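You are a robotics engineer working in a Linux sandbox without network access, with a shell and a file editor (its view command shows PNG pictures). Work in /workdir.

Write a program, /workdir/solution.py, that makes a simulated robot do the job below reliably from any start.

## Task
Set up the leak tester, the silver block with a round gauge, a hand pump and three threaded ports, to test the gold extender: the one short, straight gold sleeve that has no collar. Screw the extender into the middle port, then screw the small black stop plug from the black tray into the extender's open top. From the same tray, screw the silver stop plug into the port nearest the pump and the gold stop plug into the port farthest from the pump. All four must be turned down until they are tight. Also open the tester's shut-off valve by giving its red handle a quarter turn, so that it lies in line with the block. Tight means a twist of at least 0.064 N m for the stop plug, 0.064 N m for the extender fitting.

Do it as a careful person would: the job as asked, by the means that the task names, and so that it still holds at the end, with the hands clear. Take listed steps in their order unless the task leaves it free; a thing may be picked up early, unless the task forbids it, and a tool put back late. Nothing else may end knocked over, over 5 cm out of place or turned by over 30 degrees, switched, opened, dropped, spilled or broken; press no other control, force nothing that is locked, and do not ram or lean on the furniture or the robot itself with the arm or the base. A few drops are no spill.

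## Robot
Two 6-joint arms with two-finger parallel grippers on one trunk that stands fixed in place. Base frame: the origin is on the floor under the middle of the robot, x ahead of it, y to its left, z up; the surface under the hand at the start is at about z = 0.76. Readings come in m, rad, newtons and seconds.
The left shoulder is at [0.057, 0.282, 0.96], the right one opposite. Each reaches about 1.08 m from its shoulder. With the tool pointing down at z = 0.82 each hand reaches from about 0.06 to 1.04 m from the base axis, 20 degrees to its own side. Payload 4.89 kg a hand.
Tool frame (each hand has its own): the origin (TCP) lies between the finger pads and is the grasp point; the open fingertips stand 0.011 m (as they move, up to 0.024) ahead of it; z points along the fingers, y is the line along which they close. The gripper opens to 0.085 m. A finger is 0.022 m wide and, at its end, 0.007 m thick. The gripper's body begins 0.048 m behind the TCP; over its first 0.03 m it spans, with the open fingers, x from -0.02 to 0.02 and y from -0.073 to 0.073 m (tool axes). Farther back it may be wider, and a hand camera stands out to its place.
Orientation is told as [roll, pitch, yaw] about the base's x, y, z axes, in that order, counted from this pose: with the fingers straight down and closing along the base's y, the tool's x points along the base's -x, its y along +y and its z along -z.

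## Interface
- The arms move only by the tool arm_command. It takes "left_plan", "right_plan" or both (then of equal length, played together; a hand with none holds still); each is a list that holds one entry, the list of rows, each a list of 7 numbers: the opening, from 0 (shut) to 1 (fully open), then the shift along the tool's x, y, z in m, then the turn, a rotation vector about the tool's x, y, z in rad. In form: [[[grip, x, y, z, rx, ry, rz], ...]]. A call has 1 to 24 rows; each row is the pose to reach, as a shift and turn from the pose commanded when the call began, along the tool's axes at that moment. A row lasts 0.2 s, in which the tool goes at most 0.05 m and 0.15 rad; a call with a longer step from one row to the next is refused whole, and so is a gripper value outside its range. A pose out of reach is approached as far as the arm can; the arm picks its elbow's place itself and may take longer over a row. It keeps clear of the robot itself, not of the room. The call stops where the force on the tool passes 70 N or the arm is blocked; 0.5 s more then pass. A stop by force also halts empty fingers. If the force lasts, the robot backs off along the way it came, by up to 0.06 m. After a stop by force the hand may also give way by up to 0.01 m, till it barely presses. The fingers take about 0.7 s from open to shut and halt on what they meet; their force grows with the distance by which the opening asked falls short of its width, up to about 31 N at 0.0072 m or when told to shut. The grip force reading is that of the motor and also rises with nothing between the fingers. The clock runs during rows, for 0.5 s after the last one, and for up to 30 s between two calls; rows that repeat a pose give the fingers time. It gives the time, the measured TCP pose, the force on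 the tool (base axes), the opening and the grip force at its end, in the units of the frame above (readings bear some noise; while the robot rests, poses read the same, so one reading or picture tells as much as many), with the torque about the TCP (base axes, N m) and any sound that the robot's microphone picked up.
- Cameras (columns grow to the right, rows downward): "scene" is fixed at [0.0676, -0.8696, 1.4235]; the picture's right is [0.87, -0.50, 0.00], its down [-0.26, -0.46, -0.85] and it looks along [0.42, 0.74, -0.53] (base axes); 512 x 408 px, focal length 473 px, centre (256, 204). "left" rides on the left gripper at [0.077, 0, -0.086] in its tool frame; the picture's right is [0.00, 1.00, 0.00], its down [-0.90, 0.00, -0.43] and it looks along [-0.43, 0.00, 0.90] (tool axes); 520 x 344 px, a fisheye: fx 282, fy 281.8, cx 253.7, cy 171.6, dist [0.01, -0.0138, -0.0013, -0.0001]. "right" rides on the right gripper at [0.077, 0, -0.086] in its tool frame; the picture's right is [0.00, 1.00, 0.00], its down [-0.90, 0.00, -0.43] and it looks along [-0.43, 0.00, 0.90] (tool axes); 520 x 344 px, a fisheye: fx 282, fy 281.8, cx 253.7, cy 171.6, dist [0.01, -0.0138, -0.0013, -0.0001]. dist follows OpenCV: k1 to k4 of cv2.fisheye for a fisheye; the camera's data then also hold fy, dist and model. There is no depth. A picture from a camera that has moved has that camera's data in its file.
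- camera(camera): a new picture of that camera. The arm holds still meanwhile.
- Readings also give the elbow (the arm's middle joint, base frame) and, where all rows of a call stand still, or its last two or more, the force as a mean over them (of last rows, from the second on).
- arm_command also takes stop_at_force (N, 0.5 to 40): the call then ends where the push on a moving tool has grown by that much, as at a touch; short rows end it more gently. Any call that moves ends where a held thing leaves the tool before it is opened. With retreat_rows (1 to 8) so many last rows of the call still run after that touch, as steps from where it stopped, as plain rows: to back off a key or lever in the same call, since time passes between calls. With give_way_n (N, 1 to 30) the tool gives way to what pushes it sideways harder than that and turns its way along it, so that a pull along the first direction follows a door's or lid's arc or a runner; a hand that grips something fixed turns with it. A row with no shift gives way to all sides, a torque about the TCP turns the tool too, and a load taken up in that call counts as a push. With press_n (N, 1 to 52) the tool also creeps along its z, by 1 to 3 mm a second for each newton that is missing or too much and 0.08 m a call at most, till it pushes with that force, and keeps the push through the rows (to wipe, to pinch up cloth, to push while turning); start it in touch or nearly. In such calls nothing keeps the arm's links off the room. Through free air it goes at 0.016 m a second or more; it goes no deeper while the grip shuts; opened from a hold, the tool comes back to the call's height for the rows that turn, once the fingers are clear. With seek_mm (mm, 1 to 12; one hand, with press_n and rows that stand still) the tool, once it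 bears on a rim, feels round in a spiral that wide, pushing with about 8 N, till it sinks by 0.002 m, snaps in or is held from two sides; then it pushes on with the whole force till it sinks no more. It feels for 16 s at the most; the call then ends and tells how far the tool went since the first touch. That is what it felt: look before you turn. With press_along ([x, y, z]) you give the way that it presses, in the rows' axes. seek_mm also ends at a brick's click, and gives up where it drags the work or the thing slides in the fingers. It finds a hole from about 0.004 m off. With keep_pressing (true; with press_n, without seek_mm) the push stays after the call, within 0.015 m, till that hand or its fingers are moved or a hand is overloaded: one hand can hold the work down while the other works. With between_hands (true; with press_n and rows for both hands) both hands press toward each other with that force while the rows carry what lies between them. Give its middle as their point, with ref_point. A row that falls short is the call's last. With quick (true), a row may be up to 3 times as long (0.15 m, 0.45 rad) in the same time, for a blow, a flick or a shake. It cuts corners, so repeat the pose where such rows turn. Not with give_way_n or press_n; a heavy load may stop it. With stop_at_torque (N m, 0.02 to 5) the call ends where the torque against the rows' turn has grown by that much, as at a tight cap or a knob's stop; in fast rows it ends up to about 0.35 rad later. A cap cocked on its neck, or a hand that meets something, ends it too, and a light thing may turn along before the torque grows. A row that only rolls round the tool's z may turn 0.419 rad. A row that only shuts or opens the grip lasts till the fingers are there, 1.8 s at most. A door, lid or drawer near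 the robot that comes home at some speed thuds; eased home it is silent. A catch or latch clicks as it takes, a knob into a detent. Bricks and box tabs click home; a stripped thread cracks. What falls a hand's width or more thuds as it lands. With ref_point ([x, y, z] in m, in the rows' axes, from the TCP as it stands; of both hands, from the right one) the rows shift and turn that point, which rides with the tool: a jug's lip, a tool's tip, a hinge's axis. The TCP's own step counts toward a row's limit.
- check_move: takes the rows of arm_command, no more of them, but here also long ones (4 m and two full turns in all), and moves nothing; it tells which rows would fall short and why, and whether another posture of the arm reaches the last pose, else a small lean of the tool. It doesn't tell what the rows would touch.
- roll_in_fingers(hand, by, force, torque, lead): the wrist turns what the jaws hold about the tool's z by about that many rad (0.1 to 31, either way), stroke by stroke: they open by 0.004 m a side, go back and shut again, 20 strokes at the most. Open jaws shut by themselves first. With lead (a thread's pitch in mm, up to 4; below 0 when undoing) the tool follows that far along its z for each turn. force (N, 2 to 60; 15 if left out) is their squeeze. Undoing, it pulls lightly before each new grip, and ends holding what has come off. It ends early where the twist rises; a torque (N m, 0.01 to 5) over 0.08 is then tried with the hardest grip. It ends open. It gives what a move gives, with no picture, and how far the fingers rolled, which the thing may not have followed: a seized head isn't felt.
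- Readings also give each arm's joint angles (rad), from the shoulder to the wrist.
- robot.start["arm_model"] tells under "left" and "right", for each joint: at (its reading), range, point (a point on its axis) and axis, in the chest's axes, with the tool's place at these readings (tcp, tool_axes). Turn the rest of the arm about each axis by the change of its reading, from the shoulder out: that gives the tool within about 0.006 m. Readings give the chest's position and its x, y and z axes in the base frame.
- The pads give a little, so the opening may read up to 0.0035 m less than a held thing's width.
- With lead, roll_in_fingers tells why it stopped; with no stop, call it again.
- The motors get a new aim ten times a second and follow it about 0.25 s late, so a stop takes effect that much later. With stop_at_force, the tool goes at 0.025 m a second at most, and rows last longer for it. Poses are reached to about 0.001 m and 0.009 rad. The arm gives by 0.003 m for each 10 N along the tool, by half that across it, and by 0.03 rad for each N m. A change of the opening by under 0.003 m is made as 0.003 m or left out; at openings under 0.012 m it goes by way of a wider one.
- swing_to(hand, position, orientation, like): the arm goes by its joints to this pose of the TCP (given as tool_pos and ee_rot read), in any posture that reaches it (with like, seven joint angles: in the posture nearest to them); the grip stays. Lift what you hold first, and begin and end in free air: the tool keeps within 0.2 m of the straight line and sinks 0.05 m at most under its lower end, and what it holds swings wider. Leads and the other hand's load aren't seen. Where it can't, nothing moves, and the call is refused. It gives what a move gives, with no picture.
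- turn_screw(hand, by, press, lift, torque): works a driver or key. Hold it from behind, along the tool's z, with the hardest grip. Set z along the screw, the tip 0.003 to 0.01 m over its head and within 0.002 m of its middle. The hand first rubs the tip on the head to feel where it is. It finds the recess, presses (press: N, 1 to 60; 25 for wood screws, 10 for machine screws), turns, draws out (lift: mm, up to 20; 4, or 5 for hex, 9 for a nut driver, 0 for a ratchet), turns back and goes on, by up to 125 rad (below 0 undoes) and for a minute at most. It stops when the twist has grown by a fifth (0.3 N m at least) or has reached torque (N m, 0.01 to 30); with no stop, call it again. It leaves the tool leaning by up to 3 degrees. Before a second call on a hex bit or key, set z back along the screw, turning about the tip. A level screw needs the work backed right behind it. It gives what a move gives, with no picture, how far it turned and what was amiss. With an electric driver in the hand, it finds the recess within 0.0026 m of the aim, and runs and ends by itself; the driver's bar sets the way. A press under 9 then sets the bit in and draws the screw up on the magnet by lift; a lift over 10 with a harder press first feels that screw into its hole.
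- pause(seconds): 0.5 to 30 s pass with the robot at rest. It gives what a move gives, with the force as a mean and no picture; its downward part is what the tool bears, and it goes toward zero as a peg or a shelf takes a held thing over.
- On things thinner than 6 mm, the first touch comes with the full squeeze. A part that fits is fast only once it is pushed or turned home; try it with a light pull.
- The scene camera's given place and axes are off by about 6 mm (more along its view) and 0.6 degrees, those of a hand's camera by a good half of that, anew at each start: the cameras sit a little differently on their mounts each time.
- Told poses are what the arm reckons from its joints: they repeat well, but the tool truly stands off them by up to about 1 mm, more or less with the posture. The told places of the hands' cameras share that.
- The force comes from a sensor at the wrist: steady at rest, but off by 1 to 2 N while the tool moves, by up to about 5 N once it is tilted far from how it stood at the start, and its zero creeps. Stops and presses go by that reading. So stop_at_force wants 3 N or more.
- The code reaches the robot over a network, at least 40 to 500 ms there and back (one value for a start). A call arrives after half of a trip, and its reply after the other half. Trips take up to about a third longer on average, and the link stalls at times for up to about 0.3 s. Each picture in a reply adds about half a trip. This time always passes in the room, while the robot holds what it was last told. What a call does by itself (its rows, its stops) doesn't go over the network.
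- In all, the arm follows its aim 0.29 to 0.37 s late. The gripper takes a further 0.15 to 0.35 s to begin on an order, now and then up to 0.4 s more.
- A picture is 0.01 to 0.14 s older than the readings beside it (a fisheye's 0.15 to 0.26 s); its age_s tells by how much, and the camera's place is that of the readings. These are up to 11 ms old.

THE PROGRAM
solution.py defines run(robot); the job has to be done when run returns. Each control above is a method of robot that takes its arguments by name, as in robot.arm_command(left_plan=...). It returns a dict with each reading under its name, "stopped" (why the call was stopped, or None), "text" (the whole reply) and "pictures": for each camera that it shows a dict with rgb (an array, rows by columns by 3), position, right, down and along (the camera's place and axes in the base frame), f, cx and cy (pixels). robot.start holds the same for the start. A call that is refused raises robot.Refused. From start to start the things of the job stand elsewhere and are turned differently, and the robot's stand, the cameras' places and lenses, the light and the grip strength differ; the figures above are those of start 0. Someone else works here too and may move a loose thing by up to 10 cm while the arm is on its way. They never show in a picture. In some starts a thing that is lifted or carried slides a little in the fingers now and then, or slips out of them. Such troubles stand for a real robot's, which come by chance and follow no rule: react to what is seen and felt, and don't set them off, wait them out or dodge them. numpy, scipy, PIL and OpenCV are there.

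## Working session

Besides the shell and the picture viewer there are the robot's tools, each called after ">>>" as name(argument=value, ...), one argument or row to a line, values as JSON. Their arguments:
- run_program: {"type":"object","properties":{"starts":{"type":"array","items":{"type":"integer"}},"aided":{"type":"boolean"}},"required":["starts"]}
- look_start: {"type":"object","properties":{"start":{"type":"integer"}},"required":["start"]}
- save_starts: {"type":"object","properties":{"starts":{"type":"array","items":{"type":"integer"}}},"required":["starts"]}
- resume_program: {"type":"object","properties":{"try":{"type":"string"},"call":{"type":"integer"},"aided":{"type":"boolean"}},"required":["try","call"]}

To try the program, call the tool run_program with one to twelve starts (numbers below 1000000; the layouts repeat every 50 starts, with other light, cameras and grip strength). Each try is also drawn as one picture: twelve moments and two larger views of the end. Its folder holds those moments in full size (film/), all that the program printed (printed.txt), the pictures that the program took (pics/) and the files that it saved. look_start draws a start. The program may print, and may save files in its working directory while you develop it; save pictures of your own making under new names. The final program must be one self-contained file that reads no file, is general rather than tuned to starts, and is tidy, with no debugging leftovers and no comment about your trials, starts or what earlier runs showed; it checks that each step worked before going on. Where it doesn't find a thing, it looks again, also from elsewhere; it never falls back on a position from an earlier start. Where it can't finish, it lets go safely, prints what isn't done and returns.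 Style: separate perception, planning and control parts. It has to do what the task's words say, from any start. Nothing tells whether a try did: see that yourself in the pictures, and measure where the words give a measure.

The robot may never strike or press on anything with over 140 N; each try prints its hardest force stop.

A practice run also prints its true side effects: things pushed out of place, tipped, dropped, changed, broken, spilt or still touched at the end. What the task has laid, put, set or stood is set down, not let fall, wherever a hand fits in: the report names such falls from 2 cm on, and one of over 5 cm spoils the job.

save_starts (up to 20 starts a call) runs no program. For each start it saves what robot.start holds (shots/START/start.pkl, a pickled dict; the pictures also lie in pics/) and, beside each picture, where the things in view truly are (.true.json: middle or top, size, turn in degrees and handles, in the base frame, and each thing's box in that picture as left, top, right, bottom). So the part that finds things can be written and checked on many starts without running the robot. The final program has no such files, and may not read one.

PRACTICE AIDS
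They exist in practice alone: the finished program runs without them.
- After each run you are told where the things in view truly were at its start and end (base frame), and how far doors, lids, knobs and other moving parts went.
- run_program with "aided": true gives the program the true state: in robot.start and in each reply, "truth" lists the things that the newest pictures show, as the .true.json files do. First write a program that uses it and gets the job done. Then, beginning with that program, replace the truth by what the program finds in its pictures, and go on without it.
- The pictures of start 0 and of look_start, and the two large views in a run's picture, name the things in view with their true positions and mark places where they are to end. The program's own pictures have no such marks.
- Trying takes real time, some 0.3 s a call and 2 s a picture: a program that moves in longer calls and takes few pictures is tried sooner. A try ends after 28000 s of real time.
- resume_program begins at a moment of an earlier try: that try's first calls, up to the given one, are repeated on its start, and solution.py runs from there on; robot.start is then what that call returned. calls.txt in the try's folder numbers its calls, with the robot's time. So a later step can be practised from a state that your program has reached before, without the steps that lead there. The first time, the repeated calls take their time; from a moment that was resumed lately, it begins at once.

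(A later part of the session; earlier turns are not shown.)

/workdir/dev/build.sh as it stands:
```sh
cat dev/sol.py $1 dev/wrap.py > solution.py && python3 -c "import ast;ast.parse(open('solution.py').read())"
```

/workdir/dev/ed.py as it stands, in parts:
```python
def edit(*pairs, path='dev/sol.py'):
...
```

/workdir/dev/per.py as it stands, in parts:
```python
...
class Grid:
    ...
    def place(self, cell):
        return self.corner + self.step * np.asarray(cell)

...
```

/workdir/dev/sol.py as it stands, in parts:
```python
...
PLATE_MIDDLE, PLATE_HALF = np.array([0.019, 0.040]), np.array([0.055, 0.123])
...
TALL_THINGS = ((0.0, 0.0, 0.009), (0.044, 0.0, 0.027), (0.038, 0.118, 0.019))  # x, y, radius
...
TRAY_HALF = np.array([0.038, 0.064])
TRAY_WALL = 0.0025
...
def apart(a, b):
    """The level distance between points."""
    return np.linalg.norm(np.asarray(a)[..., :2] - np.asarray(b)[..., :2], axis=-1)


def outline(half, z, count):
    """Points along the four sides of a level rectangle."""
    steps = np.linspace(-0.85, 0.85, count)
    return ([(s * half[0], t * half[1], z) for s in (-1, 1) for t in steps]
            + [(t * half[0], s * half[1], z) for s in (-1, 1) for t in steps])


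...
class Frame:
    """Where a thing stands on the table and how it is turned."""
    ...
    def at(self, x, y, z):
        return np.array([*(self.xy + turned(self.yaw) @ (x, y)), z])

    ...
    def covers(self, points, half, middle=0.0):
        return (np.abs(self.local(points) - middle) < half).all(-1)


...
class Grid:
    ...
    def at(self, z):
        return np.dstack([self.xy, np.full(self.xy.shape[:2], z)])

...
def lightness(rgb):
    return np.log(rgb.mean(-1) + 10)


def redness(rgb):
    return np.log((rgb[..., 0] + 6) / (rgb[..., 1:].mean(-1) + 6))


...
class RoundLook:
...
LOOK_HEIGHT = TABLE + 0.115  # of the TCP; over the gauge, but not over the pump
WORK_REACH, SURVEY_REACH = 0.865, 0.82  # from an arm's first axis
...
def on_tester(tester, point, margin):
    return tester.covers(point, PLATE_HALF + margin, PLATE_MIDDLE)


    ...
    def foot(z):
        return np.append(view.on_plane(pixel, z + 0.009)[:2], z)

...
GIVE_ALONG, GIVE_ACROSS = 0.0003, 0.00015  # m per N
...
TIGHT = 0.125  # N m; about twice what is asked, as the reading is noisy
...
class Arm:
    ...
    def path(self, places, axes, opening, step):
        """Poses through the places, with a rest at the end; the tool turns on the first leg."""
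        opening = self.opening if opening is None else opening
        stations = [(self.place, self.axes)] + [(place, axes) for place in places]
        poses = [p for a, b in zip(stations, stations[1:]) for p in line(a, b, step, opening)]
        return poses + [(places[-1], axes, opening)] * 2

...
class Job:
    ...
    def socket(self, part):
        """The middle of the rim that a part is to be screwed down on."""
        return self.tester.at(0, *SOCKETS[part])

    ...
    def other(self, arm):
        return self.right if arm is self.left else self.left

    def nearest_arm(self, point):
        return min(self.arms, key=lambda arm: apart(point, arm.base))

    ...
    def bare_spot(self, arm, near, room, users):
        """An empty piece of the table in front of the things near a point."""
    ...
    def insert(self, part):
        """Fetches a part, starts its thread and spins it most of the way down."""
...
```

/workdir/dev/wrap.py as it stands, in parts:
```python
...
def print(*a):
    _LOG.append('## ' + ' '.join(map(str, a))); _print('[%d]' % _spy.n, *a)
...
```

```bash
cd /workdir && sed -n 1050,1543p dev/sol.py
```

```text
    while arm.grips_part() and twist < TIGHT and angle > yaw - STROKE / 2 + 0.01:
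        step = min(step, 0.2 if twist < 0.035 else 0.1 if twist < 0.075 else 0.04)
        arm.roll([(angle - step / 2, 0.0), (angle - step, 0.0)])
        angle -= step
        twist = arm.reading("wrist_torque")[2] - free
        if twist >= SNUG:
            twist = arm.feel()[1] - free
    return twist


def tighten(arm, part, yaw):
    """Turns a started part until it is tight."""
    twist = 0.0
    for _ in range(int(1.2 * THREAD_TURN / STROKE)):
        earlier, twist = twist, firm_stroke(arm, yaw, twist)
        held = arm.grips_part()
        arm.grip(LOOSE_OPENING)
        if not held:
            raise Slip(part, arm.place)
        if twist >= TIGHT or min(twist, earlier) >= SNUG:
            return
        arm.move(arm.place, axes=pointing_down(yaw + STROKE / 2))
    raise Trouble(f"the {part.name} did not come tight")


def stands_proud(arm, top):
    """Lets go of a part and feels whether it stands higher than the top it has when seated."""
    arm.grip(PICK_OPENING + 0.002)
    arm.rise(top + FINGERTIP + 0.01, step=0.006)
    arm.grip(0.0)
    arm.probe(np.append(arm.place[:2], top + FINGERTIP + 0.002), step=0.002)
    return arm.reading("tool_pos")[2] > top + FINGERTIP + 0.003


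def push_valve(arm, tester, overshoot):
    """Swings the handle round with the shut fingertips, leaning so as to keep off the pump."""
    axes = pointing_down(tester.yaw, lean=0.6)
    edge = axes @ (-FINGER_HALF_WIDTH, 0, FINGERTIP)
    start, *sweep = [point - edge for point in valve_sweep(tester, overshoot)]
    back = tester.at(-1, 0, 0) - tester.at(0, 0, 0)
    arm.travel(tester, start + 0.06 * back + 0.05 * UP, pointing_down(tester.yaw), opening=0.0)
    arm.move(start + 0.03 * UP, axes=axes)
    if not arm.probe(start, sweep[0]):
        arm.probe(*sweep[1:], step=0.003, force=20.0)
    arm.move(arm.place + 0.012 * back + 0.006 * UP, step=0.005)
    arm.move(arm.place + 0.03 * back + 0.06 * UP)


# ======================================================================================
# The job
# ======================================================================================

ATTEMPTS = 6
SOCKETS = {EXTENDER: (MIDDLE_PORT, PORT_TOP), BLACK_PLUG: (MIDDLE_PORT, EXTENDER_TOP),
           SILVER_PLUG: (PUMP_PORT, PORT_TOP), GOLD_PLUG: (FAR_PORT, PORT_TOP)}

Sighting = namedtuple("Sighting", "merit arm pose views")


class Job:
    def __init__(self, robot):
        self.arms = self.left, self.right = Arm(robot, "left"), Arm(robot, "right")
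        self.tester = None
        self.tray = None
        self.extender = None  # where it was last seen
        self.failed_yaws = []
        self.surveys = []  # every (arm, view) from high up
        self.strays = {}  # by Part: where it left the fingers, and the surveys from before
        self.last_seen = {}  # by Part: where a hand last went to pick it up or set it down
        self.handled = []  # places that have changed for a known reason
        self.started = {}  # by Part: the arm that has started its thread, and its place there

    def socket(self, part):
        """The middle of the rim that a part is to be screwed down on."""
        return self.tester.at(0, *SOCKETS[part])

    @property
    def open_ports(self):
        return [port for port in PORTS if all(port != SOCKETS[part][0] for part in self.started)]

    # --- Getting about ----------------------------------------------------------------

    def park(self, arm):
        rest = np.array([arm.base[0] + 0.34, 1.35 * arm.base[1], SURVEY_HEIGHT + 0.05])
        if np.linalg.norm(arm.place - rest) > 0.01:
            arm.travel(self.tester, rest, pointing_down(0))

    def other(self, arm):
        return self.right if arm is self.left else self.left

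    def nearest_arm(self, point):
        return min(self.arms, key=lambda arm: apart(point, arm.base))

    def can_fit(self, arm, part):
        """Whether an arm may be the one that screws a part in."""
        return arm is self.nearest_arm(self.tester.xy) or apart(self.socket(part), arm.base) < WORK_REACH

    def arm_for(self, point):
        """An arm that reaches a point without crowding the other arm, or None."""
        return next((arm for arm in self.arms if apart(point, arm.base) < WORK_REACH
                     and apart(point, self.other(arm).base) > ELBOW_ROOM), None)

    def survey(self, point, arm=None):
        """A view of the bench round a point from high up."""
        arm = arm or self.nearest_arm(point)
        self.park(self.other(arm))
        goal = within_reach(arm.base, np.append(point[:2], SURVEY_HEIGHT), SURVEY_REACH)
        arm.travel(self.tester, goal, pointing_down(0), FULL_OPENING)
        self.surveys.append((arm, arm.look()))
        return self.surveys[-1][1]

    def look_at(self, arm, point, yaw=0.0, height=LOOK_HEIGHT):
        goal = within_reach(arm.base, np.append(point[:2], height), WORK_REACH + 0.01)
        arm.travel(self.tester, goal, pointing_down(yaw), FULL_OPENING)
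        return arm.look()

    def bare_spot(self, arm, near, room, users):
        """An empty piece of the table in front of the things near a point."""
        along = self.tester.local(near)[1]
        for shift in (0.0, -0.15, 0.15):
            wish = self.tester.at(-0.16, along + shift, TABLE)
            spot = choose_spot(*bare_room(self.survey(wish, arm)), room, wish, [a.base for a in users])
            if spot is not None:
                return spot
        raise Trouble("there is no free room on the table")

    def get_ready(self, arm):
        """Clears the way for an arm and, the first time, calibrates its camera."""
        self.park(self.other(arm))
        for height in (TABLE + 0.08, TABLE + 0.06):
            if arm.mount is None:
                spot = self.bare_spot(arm, (self.tester.xy[0], 0.7 * arm.base[1]), 0.1, [arm])
                stations = ((0, 0, 0.07), (-0.05, 0, 0), (0, -1.5, 0), (0.05, 0, 0), (0, 1.5, 0))
                views = [self.look_at(arm, spot + (0, aside, 0), yaw, height + higher)
                         for aside, yaw, higher in stations]
                arm.mount = fit_mount(views, spot)
        if arm.mount is None:
            raise Trouble(f"the {arm.side} camera could not be calibrated")

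    # --- Finding the things -----------------------------------------------------------

    def search_tester(self):
        for point in [(x, y) for y in (0.2, 0.42, -0.1, -0.4) for x in (0.47, 0.68)]:
            rough = spot_tester(self.survey(np.array(point)))
            if rough:
                view = self.survey(rough.at(0, 0.03, 0) - (0.02, 0, 0))
                rough = spot_tester(view)
                tester = rough and measure_tester(view, rough, self.open_ports, 0.018)
                if tester and shows_pump(view, tester):
                    self.tester = tester
                    return
        raise Trouble("the leak tester was not found")

    def sight_tester(self, arm):
        """Measures the tester from close by, with the arm that is to work on it."""
        for back in (0.01, 0.03):
            view = self.look_at(arm, self.tester.at(-back, 0, 0), self.tester.yaw)
            tester = measure_tester(view, self.tester, self.open_ports, 0.015)
            if tester:
                self.tester = tester
                return
        self.search_tester()
        raise Trouble("the ports were not where they had been seen")

    def sight_plugs(self, arm, part):
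        """The plugs in the tray, the given one among them."""
        stations = [self.tester.at(x, y, 0) for y in (-0.05, -0.3, 0.2) for x in (-0.15, -0.27, 0.0)]
        for station in [None] * bool(self.tray) + stations:
            rough = self.tray if station is None else spot_tray(self.survey(station, arm))
            for yaw in (0.0, 0.7, -0.7):
                if rough is None or on_tester(self.tester, rough.xy, 0.02):
                    break
                view = self.look_at(arm, rough.xy, yaw, LOOK_HEIGHT - 0.02)
                rough = spot_tray(view)
                if rough and apart(rough.xy, view.tcp) < 0.03:
                    tray = measure_tray(view, rough)
                    plugs = find_plugs(view, tray, self.started)
                    if part in plugs:
                        self.tray = tray
                        return plugs
        raise Missing(f"the {part.name} was not found")

    def extender_leads(self):
        """Places where the extender may stand, the likeliest first; it looks round as needed."""
        if self.extender is not None:
            yield self.extender
        tried = []
        rounds = (((0.02, -0.32), (0.02, -0.56), (0.12, -0.42)),
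                  ((-0.13, -0.56), (-0.13, -0.32), (0.12, -0.24), (0.12, -0.62), (0.02, -0.72)),
                  ((-0.16, -0.05), (-0.16, 0.3)))
        spots = []
        for stations, least in zip(rounds, (12, 6, 6)):
            for x, y in stations:
                spots += gold_spots(self.survey(self.tester.at(x, y, 0)))
            for score, xy in sorted(spots, key=lambda spot: -spot[0]):
                known = on_tester(self.tester, xy, 0.06) or self.tray and self.tray.covers(xy, TRAY_HALF)
                if (score > least and not known and in_work_area(self.tester, xy)
                        and all(apart(xy, other) > 0.03 for other in tried)):
                    tried.append(xy)
                    yield np.append(xy, TABLE + EXTENDER.height)

    def sight_extender(self):
        """The arm that has found the extender, and the obstacles beside it."""
        for lead in self.extender_leads():
            arm = self.arm_for(lead)
            if arm is None:
                continue
            self.get_ready(arm)
            views, places = [], []
            for yaw in (0.0, 0.9, -0.9):
                views.append(self.look_at(arm, lead, yaw))
                place = find_extender(views[-1], lead, 0.11)
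                if place is not None and any(apart(place, other) < 0.002 for other in places):
                    self.extender = place
                    return arm, things_beside(views, place - 0.005 * UP)
                if place is not None:
                    places.append(place)
                    lead = place
                elif yaw and not places:
                    break
        self.extender = None
        raise Missing("the gold extender was not found")

    # --- Getting back a part that has gone astray -------------------------------------

    def note_stray(self, part, place):
        self.strays[part] = (place, list(self.surveys))

    def stray_leads(self, part):
        """For each fresh survey, the resting places of every spot that has changed since."""
        place, surveys = self.strays.get(part) or (
            self.last_seen.get(part, self.socket(part)), list(self.surveys))
        stations = []
        for arm, before in sorted(surveys, key=lambda survey: apart(survey[1].tcp, place)):
            if apart(before.tcp, place) < 0.4 and all(apart(before.tcp, s) > 0.08 for s in stations):
                stations.append(before.tcp)
                after = self.survey(before.tcp, arm)
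                before.remount(after.mount)
                yield [resting_places(self.tester, self.tray, self.socket(part), after, pixel)
                       for pixel in changed_spots(before, after)[:7]]

    def inspect(self, part, places, height=LOOK_HEIGHT, slack=0.012):
        """Looks for a part from three sides; gives a Sighting for each place that may be it."""
        arm = self.arm_for(places[0])
        if arm is None:
            return []
        self.get_ready(arm)
        x, y = self.tester.local(places[0])
        if on_tester(self.tester, places[0], 0.02):
            x = min(x, -0.055)
        views = [self.look_at(arm, self.tester.at(x, y, 0), yaw, height)
                 for yaw in np.sign(arm.outward) * np.array([1, 0, -1])]
        sightings = []
        for score, pose in (find_pose(views, part, place, slack) for place in places):
            if score > 0.33 and has_its_colour(views, pose):
                doubts = min(2, sum(apart(pose.xy, place) < 0.012 for place in self.handled))
                sightings.append(Sighting(score - 0.15 * doubts, arm, pose, views))
        return sightings

    def sight_stray(self, part):
        sightings, tried = [], []
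        for leads in self.stray_leads(part):
            for places in filter(None, leads):
                if all(apart(places[0], other) > 0.008 for other in tried):
                    tried.append(places[0])
                    sightings += self.inspect(part, places)
                if any(sighting.merit > 0.6 for sighting in sightings):
                    break
            if any(sighting.merit > 0.46 for sighting in sightings):
                break
        if not sightings:
            raise Missing(f"the {part.name} was not found")
        return max(sightings, key=lambda sighting: sighting.merit)

    def obstacles_round(self, sighting):
        pose = sighting.pose
        return np.vstack([things_beside(sighting.views, pose.middle, 0.015),
                          fixed_obstacles(self.tester, self.tray, pose.floor)])

    def stands_free(self, sighting):
        """Whether a standing part is on its socket or has room for the fingers on both sides."""
        _, gap = plan_grasp(sighting.pose.top, self.obstacles_round(sighting))
        return sighting.pose.floor >= PORT_TOP or gap > 0.0015 and not self.failed_yaws

    def lay_out(self, sighting, spot, heading):
        """Takes a stray part as it lies and lays it on a bare spot, turned toward a heading."""
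        _, arm, pose, _ = sighting
        point, yaw, opening = plan_stray_grasp(self.tester, pose, self.obstacles_round(sighting),
                                               self.failed_yaws)
        arm.travel(self.tester, np.append(point[:2], LOOK_HEIGHT), pointing_down(yaw), opening)
        self.failed_yaws.append(yaw)
        self.handled.append(pose.xy)
        if arm.probe(point + (FINGERTIP + 0.002) * UP):
            arm.ease_off()
        pinch(arm, pose.part)
        self.failed_yaws.clear()
        height = arm.place[2] - pose.floor
        if pose.on_its_side:
            yaw = np.clip(wrapped(yaw + heading - pose.heading), -1.7, 1.7)
        over = np.append(spot[:2], max(TABLE + 0.03, pose.floor + 0.015) + height)
        arm.rise(over[2], step=0.012)
        arm.travel(self.tester, over, arm.axes, step=0.025)
        arm.move(over, spot + (height + 0.008) * UP, axes=pointing_down(yaw), step=0.012)
        set_down(arm, TABLE, height)

    def recover(self, part):
        """Finds a stray part and stands it up within reach of its socket; gives its Sighting."""
        fitter, spot = self.nearest_arm(self.tester.xy), None
        sighting = self.sight_stray(part)
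        for _ in range(ATTEMPTS):
            _, arm, pose, _ = sighting
            ready = pose.tilt == 0 and (spot is not None or self.stands_free(sighting))
            if ready and self.can_fit(arm, part):
                return sighting
            yaw = wrapped(pose.heading + np.pi) if pose.on_its_side else arm.outward
            laid_out = spot is not None and apart(pose.xy, spot) < 0.03 and abs(yaw - arm.outward) < 0.4
            if laid_out and pose.tilt:
                self.note_stray(part, pose.middle)
                tip_up(arm, pose, yaw)
                place = np.append(pose.xy, TABLE)
            else:
                near = pose.xy if arm is fitter else (pose.xy + self.tester.xy) / 2
                place = spot = self.bare_spot(arm, near, 0.08, [arm, fitter]) if spot is None else spot
                self.note_stray(part, spot)
                self.lay_out(sighting, spot, -(self.arm_for(spot) or arm).outward)
            there = self.inspect(part, [place], TABLE + 0.065, slack=0.025)
            sighting = there[0] if there and there[0].merit > 0.25 else self.sight_stray(part)
        raise Trouble(f"the {part.name} would not stand up")

    # --- Fetching the parts -----------------------------------------------------------

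    def pick(self, arm, part, place, obstacles):
        self.last_seen[part] = place
        yaw, _ = plan_grasp(place, obstacles, self.failed_yaws)
        arm.travel(self.tester, place + (FINGERTIP + 0.015) * UP, pointing_down(yaw), PICK_OPENING)
        place = pinpoint(arm.look(), part, place)
        if place is None:
            raise Trouble(f"the {part.name} was no longer where it had been seen")
        self.failed_yaws.append(yaw)
        self.handled.append(place)
        grasp(arm, part, place)
        self.failed_yaws.clear()

    def carry(self, arm, foot, yaw):
        """Takes the load's lower end to a point."""
        goal = tcp_holding(arm.load, foot + arm.load.height * UP)
        arm.rise(goal[2], step=0.012)
        arm.travel(self.tester, goal, pointing_down(yaw), step=0.025)

    def fetch_extender(self, part):
        """Picks the extender up; where no arm reaches both it and the port, it changes hands."""
        port = self.socket(part)
        if self.tray is None:
            self.tray = spot_tray(self.survey(self.tester.at(-0.15, -0.05, 0)))
        arm, obstacles = self.sight_extender()
        if not self.can_fit(arm, part):
            spot = self.bare_spot(arm, (self.extender + port) / 2, 0.06, self.arms)
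            self.pick(arm, part, self.extender, obstacles)
            self.carry(arm, spot + 0.04 * UP, 0.0)
            set_down(arm, TABLE)
            self.extender = self.last_seen[part] = spot + part.height * UP
            arm, obstacles = self.sight_extender()
        self.sight_tester(arm)
        self.pick(arm, part, self.extender, obstacles)
        return arm

    def fetch_plug(self, part):
        """Picks a plug from the tray, first moving aside a neighbour that leaves no room."""
        arm = self.nearest_arm(self.tester.xy)
        self.get_ready(arm)
        self.sight_tester(arm)
        plugs = self.sight_plugs(arm, part)
        _, gap = plan_grasp(plugs[part], tray_obstacles(self.tray, plugs, part))
        near = [other for other in plugs if other is not part and apart(plugs[other], plugs[part]) < 0.035]
        if gap < 0.002 and near:
            other = min(near, key=lambda other: apart(plugs[other], plugs[part]))
            self.shift_plug(arm, other, plugs)
            plugs = self.sight_plugs(arm, part)
        self.pick(arm, part, plugs[part], tray_obstacles(self.tray, plugs, part))
        return arm

    def shift_plug(self, arm, part, plugs):
        obstacles = tray_obstacles(self.tray, plugs, part)
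        goal = free_place_in_tray(self.tray, plugs, part)
        self.pick(arm, part, plugs[part], obstacles)
        self.carry(arm, np.append(goal[:2], TRAY_RIM + 0.004), plan_grasp(goal, obstacles)[0])
        set_down(arm, TRAY_FLOOR)

    def fetch_stray(self, part):
        sighting = self.recover(part)
        if sighting.pose.floor < PORT_TOP:
            self.sight_tester(sighting.arm)
        self.pick(sighting.arm, part, sighting.pose.top, self.obstacles_round(sighting))
        return sighting.arm

    def fetch(self, part):
        """Picks a part up and gives the arm that holds it; where one search fails, tries the other."""
        ways = [self.fetch_extender if part is EXTENDER else self.fetch_plug, self.fetch_stray]
        if part in self.strays:
            ways.reverse()
        try:
            return ways[0](part)
        except Missing:
            return ways[1](part)

    # --- The steps --------------------------------------------------------------------

    def insert(self, part):
        """Fetches a part, starts its thread and spins it most of the way down."""
        arm = self.fetch(part)
        socket, yaw = self.socket(part), self.tester.yaw
        if apart(arm.place, socket) > 0.004 or not arm.is_held_down():
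            self.carry(arm, socket + 0.008 * UP, yaw + STROKE / 2)
            if not any(start_thread(arm, aim, yaw) for aim in [socket, *circle(socket, 0.002, 6)]):
                raise Trouble(f"the thread of the {part.name} did not catch")
        arm.load = None
        arm.grip(LOOSE_OPENING)
        place = np.append(arm.place[:2], socket[2] + 0.0018 + FINGERTIP)
        self.started[part] = (arm, place)
        self.handled.append(socket)
        arm.move(place, axes=pointing_down(yaw + STROKE / 2))
        run_down(arm, yaw)

    def fit(self, part):
        """Screws a part into its socket until it is tight on its seat."""
        if part not in self.started:
            self.insert(part)
        arm, place = self.started[part]
        yaw = self.tester.yaw
        arm.travel(self.tester, place, pointing_down(yaw + STROKE / 2), LOOSE_OPENING, step=0.006)
        tighten(arm, part, yaw)
        if stands_proud(arm, self.socket(part)[2] + part.height - THREAD_LENGTH):
            raise Trouble(f"the {part.name} has jammed above its seat")
        arm.rise(LOOK_HEIGHT)

    def open_valve(self):
        arm = self.nearest_arm(self.tester.xy)
        self.get_ready(arm)
        for overshoot in (0.003, 0.004, 0.005, None):
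            view = self.look_at(arm, self.tester.at(-0.04, 0.06, 0), self.tester.yaw, LOOK_HEIGHT + 0.05)
            angle = handle_angle(view, self.tester)
            if angle is not None and angle < np.radians(7):
                return
            if angle is None or overshoot is None:
                raise Trouble("the valve's handle is not seen in line with the block")
            push_valve(arm, self.tester, overshoot)

    def let_go(self):
        """Sets down what a hand still holds, in front of the tester, and lifts the hands."""
        for arm in self.arms:
            if arm.load:
                self.note_stray(arm.load, arm.place)
            if arm.load and not arm.is_held_down():
                if on_tester(self.tester, arm.place, 0.02):
                    arm.rise(arm.place[2] + 0.005)
                    arm.move(self.tester.at(LANE, self.tester.local(arm.place)[1], arm.place[2]))
                set_down(arm, TABLE)
            elif arm.grips_part():
                arm.load = None
                arm.grip(PICK_OPENING)
            arm.rise(LOOK_HEIGHT)

    def attempt(self, step):
        """Does a step, afresh after each trouble; tells whether it has worked."""
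        for _ in range(ATTEMPTS):
            try:
                self.let_go()
                step()
                return True
            except Exception as trouble:  # also a refused call, or a picture that makes no sense
                print(f"Trouble: {trouble}.")
                if isinstance(trouble, Slip):
                    self.started.pop(trouble.part, None)
                    self.note_stray(trouble.part, trouble.place)
        return False

    def run(self):
        steps = [
            ("find the leak tester", self.search_tester),
            ("screw the extender into the middle port", lambda: self.fit(EXTENDER)),
            ("screw the black plug into the extender", lambda: self.fit(BLACK_PLUG)),
            ("screw the silver plug in near the pump", lambda: self.fit(SILVER_PLUG)),
            ("screw the gold plug in far from the pump", lambda: self.fit(GOLD_PLUG)),
            ("open the shut-off valve", self.open_valve),
        ]
        while steps and self.attempt(steps[0][1]):
            print(f"Done: {steps.pop(0)[0]}.")
        for name, _ in steps:
            print(f"Not done: {name}.")
        self.attempt(lambda: [self.park(arm) for arm in self.arms])


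def run(robot):
    Job(robot).run()
```

```bash
cd /workdir && cp dev/sol.py dev/sol_027.py && awk 'length>105{print FILENAME": "FNR": "length}' dev/sol.py; awk 'length>100' dev/sol.py | wc -l; python3 - <<'E'
import ast,re,collections
src=open('dev/sol.py').read()
t=ast.parse(src)
names=collections.Counter(re.findall(r'[A-Za-z_][A-Za-z_0-9]*',src))
defs=set()
for n in ast.walk(t):
    if isinstance(n,(ast.FunctionDef,ast.ClassDef)): defs.add(n.name)
    if isinstance(n,ast.Name) and isinstance(n.ctx,ast.Store): defs.add(n.id)
    if isinstance(n,ast.Attribute) and isinstance(n.ctx,ast.Store): defs.add(n.attr)
    if isinstance(n,ast.arg): defs.add(n.arg)
    if isinstance(n,ast.alias): defs.add(n.asname or n.name)
print([d for d in defs if names[d]<2])
# per function unused
for f in ast.walk(t):
    if isinstance(f,ast.FunctionDef):
        st={a.arg for a in f.args.args}|{n.id for n in ast.walk(f) if isinstance(n,ast.Name) and isinstance(n.ctx,ast.Store)}
        ld={n.id for n in ast.walk(f) if isinstance(n,ast.Name) and isinstance(n.ctx,ast.Load)}
        u=st-ld-{'_','self'}
        if u: print(f.name,u)
E
cat dev/x_slip.py; cat dev/wrap.py | head -80
```

```text
dev/sol.py: 565: 107
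dev/sol.py: 740: 108
dev/sol.py: 752: 107
dev/sol.py: 953: 106
dev/sol.py: 1423: 107
27
[]


# ---- test rig: lets each part fall once, somewhere on its way, as a slip would ----
_carry, _dropped, _rng = Job.carry, set(), []
def _bad_carry(self, arm, foot, yaw):
    st = arm.robot.start
    if not _rng: _rng.append(np.random.default_rng(int(abs(st['left_tool_pos'][0]) * 1e4 + st['pictures']['left']['rgb'].sum() % 1000)))
    rng, part = _rng[0], arm.load
    if part in _dropped or (foot[2] < TRAY_RIM + .01 and rng.random() < .7): return _carry(self, arm, foot, yaw)
    _dropped.add(part)
    goal = tcp_holding(part, foot + part.height * UP)
    arm.rise(goal[2], step=0.012)
    poses = arm.path(route(self.tester, arm.place, goal), pointing_down(yaw), None, 0.02)
    arm.play(poses[:rng.integers(1, len(poses) - 1)])
    tip = arm.place + arm.axes[:, 2] * FINGERTIP + 0.004 * UP
    axes = arm.axes @ Rotation.from_rotvec([0, rng.uniform(.3, .6), 0]).as_matrix()
    arm.play(arm.path([tip - axes[:, 2] * FINGERTIP], axes, None, .02))
    arm.grip(0.03); arm.load = None; arm.move(arm.place + .02 * UP, axes=pointing_down(0)); arm.grip(0.0); arm.load = part
    arm.check_load()
Job.carry = _bad_carry


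# ---------------- development wrapper (not part of the program) ----------------
import pickle as _pk, sys as _sys, time as _time, traceback as _tb
_LOG, _META, _TRUTH = [], [], {}
def _stack():
    f, names = _sys._getframe(2), []
    while f:
        n = f.f_code.co_name
        if n not in ('play', '<lambda>', 'attempt', 'run', '_run', '<module>', 'call', '<listcomp>', 'inner') and f.f_globals is globals(): names.append(n)
        f = f.f_back
    return '<'.join(names[:3])
class _Spy:
    def __init__(s, robot): s._r, s.start, s.Refused, s.n = robot, robot.start, robot.Refused, 0; s.side = 'left'
    def __getattr__(s, name):
        def call(**kw):
            r = getattr(s._r, name)(**kw); s.n += 1
            for k in ('left', 'right'):
                if k + '_plan' in kw or kw.get('camera') == k: s.side = k
            k = s.side
            line = '%d %s %s' % (s.n, k[0].upper(), _stack())
            if k + '_tool_pos' in r:
                line += ' t%.1f p%s r%s F%s Tz%s w%s f%s' % (r['time'], r[k + '_tool_pos'], r[k + '_ee_rot'], r[k + '_force'], r[k + '_wrist_torque'][2], r[k + '_width'], r[k + '_finger_force'])
            extra = [l for l in r['text'].split('\n') if l and not l.startswith(('left_', 'right_', 'time', 'chest', 'truth')) and 'joints allow' not in l]
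            if name != 'camera': line += ' ' + ' | '.join(extra)[:200]
            now = {}
            for t in r.get('truth') or []:
                if t['name'] in ('extender fitting', 'stop plug', 'shut-off valve', 'plug tray'):
                    key = (t['name'][:4], *t['centre'], t.get('yaw', t.get('now')), t.get('tilt'))
                    if key not in _TRUTH: _TRUTH[key] = 1; line += ' T%s' % (key,)
            _LOG.append(line.replace(', ', ','))
            return r
        return call
_init = View.__init__
def _spy_init(self, picture, tcp, tool, opening, mount):
    _init(self, picture, tcp, tool, opening, mount)
    p = dict(picture); p['png'] = cv2.imencode('.png', np.asarray(p.pop('rgb'), np.uint8))[1]
    _META.append(dict(p, tcp=np.array(tcp), R=tool, width=opening, mount=mount, tag=_stack(), call=_spy.n))
    _LOG.append('   picture %d' % (len(_META) - 1))
View.__init__ = _spy_init
def _short(x):
    if isinstance(x, np.ndarray): return np.round(x, 4).tolist() if x.size < 8 else 'array%s' % (x.shape,)
    if isinstance(x, Frame): return ('Frame', _short(x.xy), round(float(x.yaw), 3))
    if isinstance(x, Part): return x.name
    if isinstance(x, dict): return {_short(k): _short(v) for k, v in x.items()}
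    if isinstance(x, (list, tuple)): return [_short(v) for v in x[:5]]
    if isinstance(x, (float, np.floating)): return round(float(x), 4)
    if hasattr(x, '__dataclass_fields__'): return _short(vars(x))
    return x
def _watch(name):
    f = globals()[name]
    def inner(*a, **k):
        t = _time.process_time(); r = f(*a, **k)
        _LOG.append('   %s -> %s (%.1fs)' % (name, _short(r), _time.process_time() - t)); return r
    globals()[name] = inner
for _n in 'fit_mount spot_tester measure_tester shows_pump spot_tray measure_tray gold_spots find_extender find_plugs pinpoint plan_grasp choose_spot handle_angle start_thread tighten stands_proud find_pose has_its_colour plan_stray_grasp resting_places'.split():
    if _n in globals(): _watch(_n)
_print = print
def print(*a):
    _LOG.append('## ' + ' '.join(map(str, a))); _print('[%d]' % _spy.n, *a)
_run = run
def run(robot):
    global _spy
    _spy = _Spy(robot)
    try: _run(_spy)
    except Exception: _print(_tb.format_exc())
    finally:
        open('log.txt', 'w').write('\n'.join(_LOG) + '\n'); _pk.dump(_META, open('views.pkl', 'wb'))
```

```bash
cd /workdir && cmp dev/sol.py dev/sol_027.py && awk 'length>100{print FNR": "$0}' dev/sol.py; cat dev/ed.py
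```

```text
354:     stencils = [(lightness(rgb), block, plate + beside, 0.1), (redness(rgb), wood, plate + block, 0.05)]
387:     return match_stencils(view, [(unlike_tray(view), outside, inside, 1.0)], rough.xy, 0.012, 0.0005,
445:     found = [round_things(view, OPEN_PORT, rough.at(0, y, PORT_TOP), slack, 0.45) for y in open_ports]
453:     return Frame(origins.mean(0), yaw) if apart(origins, origins.mean(0)).max() < slack / 3 else None
484:     spread = np.array([[tray.at(*p) for p in outline(TRAY_HALF * k, TRAY_FLOOR, 9)] for k in (0.3, 0.6)])
525:     change = np.maximum(new - cv2.dilate(old, np.ones((3, 3))), cv2.erode(old, np.ones((3, 3))) - new)
538:     for radius, level in [(pose.part.bore, top)] + [(r, end) for r, *ends in barrels for end in ends]:
565:     points, ways = ((p - sight * p[:, 2:] / sight[2])[:, :2] for p in visible_edges(pose, sight, step / 2))
719:         clashes = sum(hand.covers(tester.at(x, y, 0), (0.018 + r, 0.06 + r)) for x, y, r in TALL_THINGS)
726:                for yaw in np.radians(np.arange(-90, 91, 5)) for aside in np.linspace(-0.006, 0.006, 5)]
740:     places = [foot(z) for frame, half, middle, z in surfaces if frame.covers(foot(z), half + 0.005, middle)]
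741:     if not any(frame.covers(foot(TABLE), half - 0.005, middle) for frame, half, middle, _ in surfaces):
748:     points = [tester.at(*np.add(p, (*PLATE_MIDDLE, 0))) for p in outline(PLATE_HALF, PLATE_TOP, 100)]
752:         points += [tray.at(*p) for wall in (0, TRAY_WALL) for p in outline(TRAY_HALF - wall, TRAY_RIM, 60)]
871:                 self.place = np.append(self.place[:2], place[2] - GIVE_ALONG * self.reading("force")[2])
953:         return self.play([(self.place, pointing_down(yaw), opening) for yaw, opening in steps], **options)
1046:     """Turns on from a twist in ever smaller steps, by a stroke or up to TIGHT; gives the new twist."""
1145:         return arm is self.nearest_arm(self.tester.xy) or apart(self.socket(part), arm.base) < WORK_REACH
1171:             spot = choose_spot(*bare_room(self.survey(wish, arm)), room, wish, [a.base for a in users])
1216:         stations = [self.tester.at(x, y, 0) for y in (-0.05, -0.3, 0.2) for x in (-0.15, -0.27, 0.0)]
1245:                 known = on_tester(self.tester, xy, 0.06) or self.tray and self.tray.covers(xy, TRAY_HALF)
1284:             if apart(before.tcp, place) < 0.4 and all(apart(before.tcp, s) > 0.08 for s in stations):
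1365:             laid_out = spot is not None and apart(pose.xy, spot) < 0.03 and abs(yaw - arm.outward) < 0.4
1372:                 place = spot = self.bare_spot(arm, near, 0.08, [arm, fitter]) if spot is None else spot
1423:         near = [other for other in plugs if other is not part and apart(plugs[other], plugs[part]) < 0.035]
1446:         """Picks a part up and gives the arm that holds it; where one search fails, tries the other."""
1489:             view = self.look_at(arm, self.tester.at(-0.04, 0.06, 0), self.tester.yaw, LOOK_HEIGHT + 0.05)
def edit(*pairs, path='dev/sol.py'):
    s=open(path).read()
    for a,b in zip(pairs[::2],pairs[1::2]):
        if isinstance(a,tuple):
            assert s.count(a[0])==1,(s.count(a[0]),a[0]); i=s.index(a[0]); j=s.index(a[1],i+1); s=s[:i]+b+s[j:]
        else:
            assert s.count(a)==1,(s.count(a),a); s=s.replace(a,b)
    open(path,'w').write(s)
```

```bash
cd /workdir && python3 - <<'E'
import sys; sys.path.insert(0,'dev')
from ed import edit
edit(
'''    stencils = [(lightness(rgb), block, plate + beside, 0.1), (redness(rgb), wood, plate + block, 0.05)]''',
'''    stencils = [(lightness(rgb), block, plate + beside, 0.1),
                (redness(rgb), wood, plate + block, 0.05)]''',
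'''rough.xy, 0.012, 0.0005,
                          rough.yaw''','''rough.xy, 0.012,
                          0.0005, rough.yaw''',
'''slack, 0.45) for y in open_ports]''','''slack, 0.45)
             for y in open_ports]''',
'''    return Frame(origins.mean(0), yaw) if apart(origins, origins.mean(0)).max() < slack / 3 else None''',
'''    return (Frame(origins.mean(0), yaw) if apart(origins, origins.mean(0)).max() < slack / 3
            else None)''',
'''TRAY_FLOOR, 9)] for k in (0.3, 0.6)])''','''TRAY_FLOOR, 9)]
                       for k in (0.3, 0.6)])''',
'''np.ones((3, 3))), cv2.erode(old''','''np.ones((3, 3))),
                        cv2.erode(old''',
'''    for radius, level in [(pose.part.bore, top)] + [(r, end) for r, *ends in barrels for end in ends]:''',
'''    for radius, level in ([(pose.part.bore, top)]
                          + [(r, end) for r, *ends in barrels for end in ends]):''',
'''[:, :2] for p in visible_edges''','''[:, :2]
                    for p in visible_edges''',
'''0.06 + r)) for x, y, r in TALL_THINGS)''','''0.06 + r))
                      for x, y, r in TALL_THINGS)''',
'''91, 5)) for aside in''','''91, 5))
               for aside in''',
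'''z in surfaces if frame.covers(foot(z)''','''z in surfaces
              if frame.covers(foot(z)''',
'''middle) for frame, half, middle, _ in surfaces):''','''middle)
               for frame, half, middle, _ in surfaces):''',
'''0))) for p in outline(PLATE_HALF''','''0)))
              for p in outline(PLATE_HALF''',
'''(0, TRAY_WALL) for p in''','''(0, TRAY_WALL)
                   for p in''',
'''np.append(self.place[:2], place[2] - GIVE_ALONG''','''np.append(self.place[:2],
                                       place[2] - GIVE_ALONG''',
'''for yaw, opening in steps], **options)''','''for yaw, opening in steps],
                         **options)''',
'''"""Turns on from a twist in ever smaller steps, by a stroke or up to TIGHT; gives the new twist."""''',
'''"""Turns on in ever smaller steps, by a stroke or up to TIGHT; gives the new twist."""''',
'''        return arm is self.nearest_arm(self.tester.xy) or apart(self.socket(part), arm.base) < WORK_REACH''',
'''        return (arm is self.nearest_arm(self.tester.xy)
                or apart(self.socket(part), arm.base) < WORK_REACH)''',
'''room, wish, [a.base for a in users])''','''room, wish,
                               [a.base for a in users])''',
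'''        stations = [self.tester.at(x, y, 0) for y in''','''        stations = [self.tester.at(x, y, 0)
                    for y in''',
'''known = on_tester(self.tester, xy, 0.06) or self.tray and self.tray.covers(xy, TRAY_HALF)''',
'''known = (on_tester(self.tester, xy, 0.06)
                         or self.tray and self.tray.covers(xy, TRAY_HALF))''',
'''            if apart(before.tcp, place) < 0.4 and all(apart(before.tcp, s) > 0.08 for s in stations):''',
'''            if (apart(before.tcp, place) < 0.4
                    and all(apart(before.tcp, s) > 0.08 for s in stations)):''',
'''laid_out = spot is not None and apart(pose.xy, spot) < 0.03 and abs(yaw - arm.outward) < 0.4''',
'''laid_out = (spot is not None and apart(pose.xy, spot) < 0.03
                        and abs(yaw - arm.outward) < 0.4)''',
'''place = spot = self.bare_spot(arm, near, 0.08, [arm, fitter]) if spot is None else spot''',
'''place = spot = (self.bare_spot(arm, near, 0.08, [arm, fitter]) if spot is None
                                else spot)''',
'''for other in plugs if other is not part and''','''for other in plugs
                if other is not part and''',
'''"""Picks a part up and gives the arm that holds it; where one search fails, tries the other."""''',
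'''"""Picks a part up and gives the arm that holds it; if one search fails, tries the other."""''',
'''self.tester.yaw, LOOK_HEIGHT + 0.05)''','''self.tester.yaw,
                                LOOK_HEIGHT + 0.05)''',
)
import ast
def tree(p):
    t=ast.parse(open(p).read())
    for n in ast.walk(t):
        if isinstance(n,(ast.FunctionDef,ast.ClassDef,ast.Module)) and ast.get_docstring(n): n.body[0].value.value=''
    return ast.dump(t)
print('same logic:',tree('dev/sol.py')==tree('dev/sol_027.py'))
E
awk 'length>100{print FNR": "$0}' dev/sol.py; sh dev/build.sh dev/x_slip.py && echo built
```

```text
same logic: True
built
```

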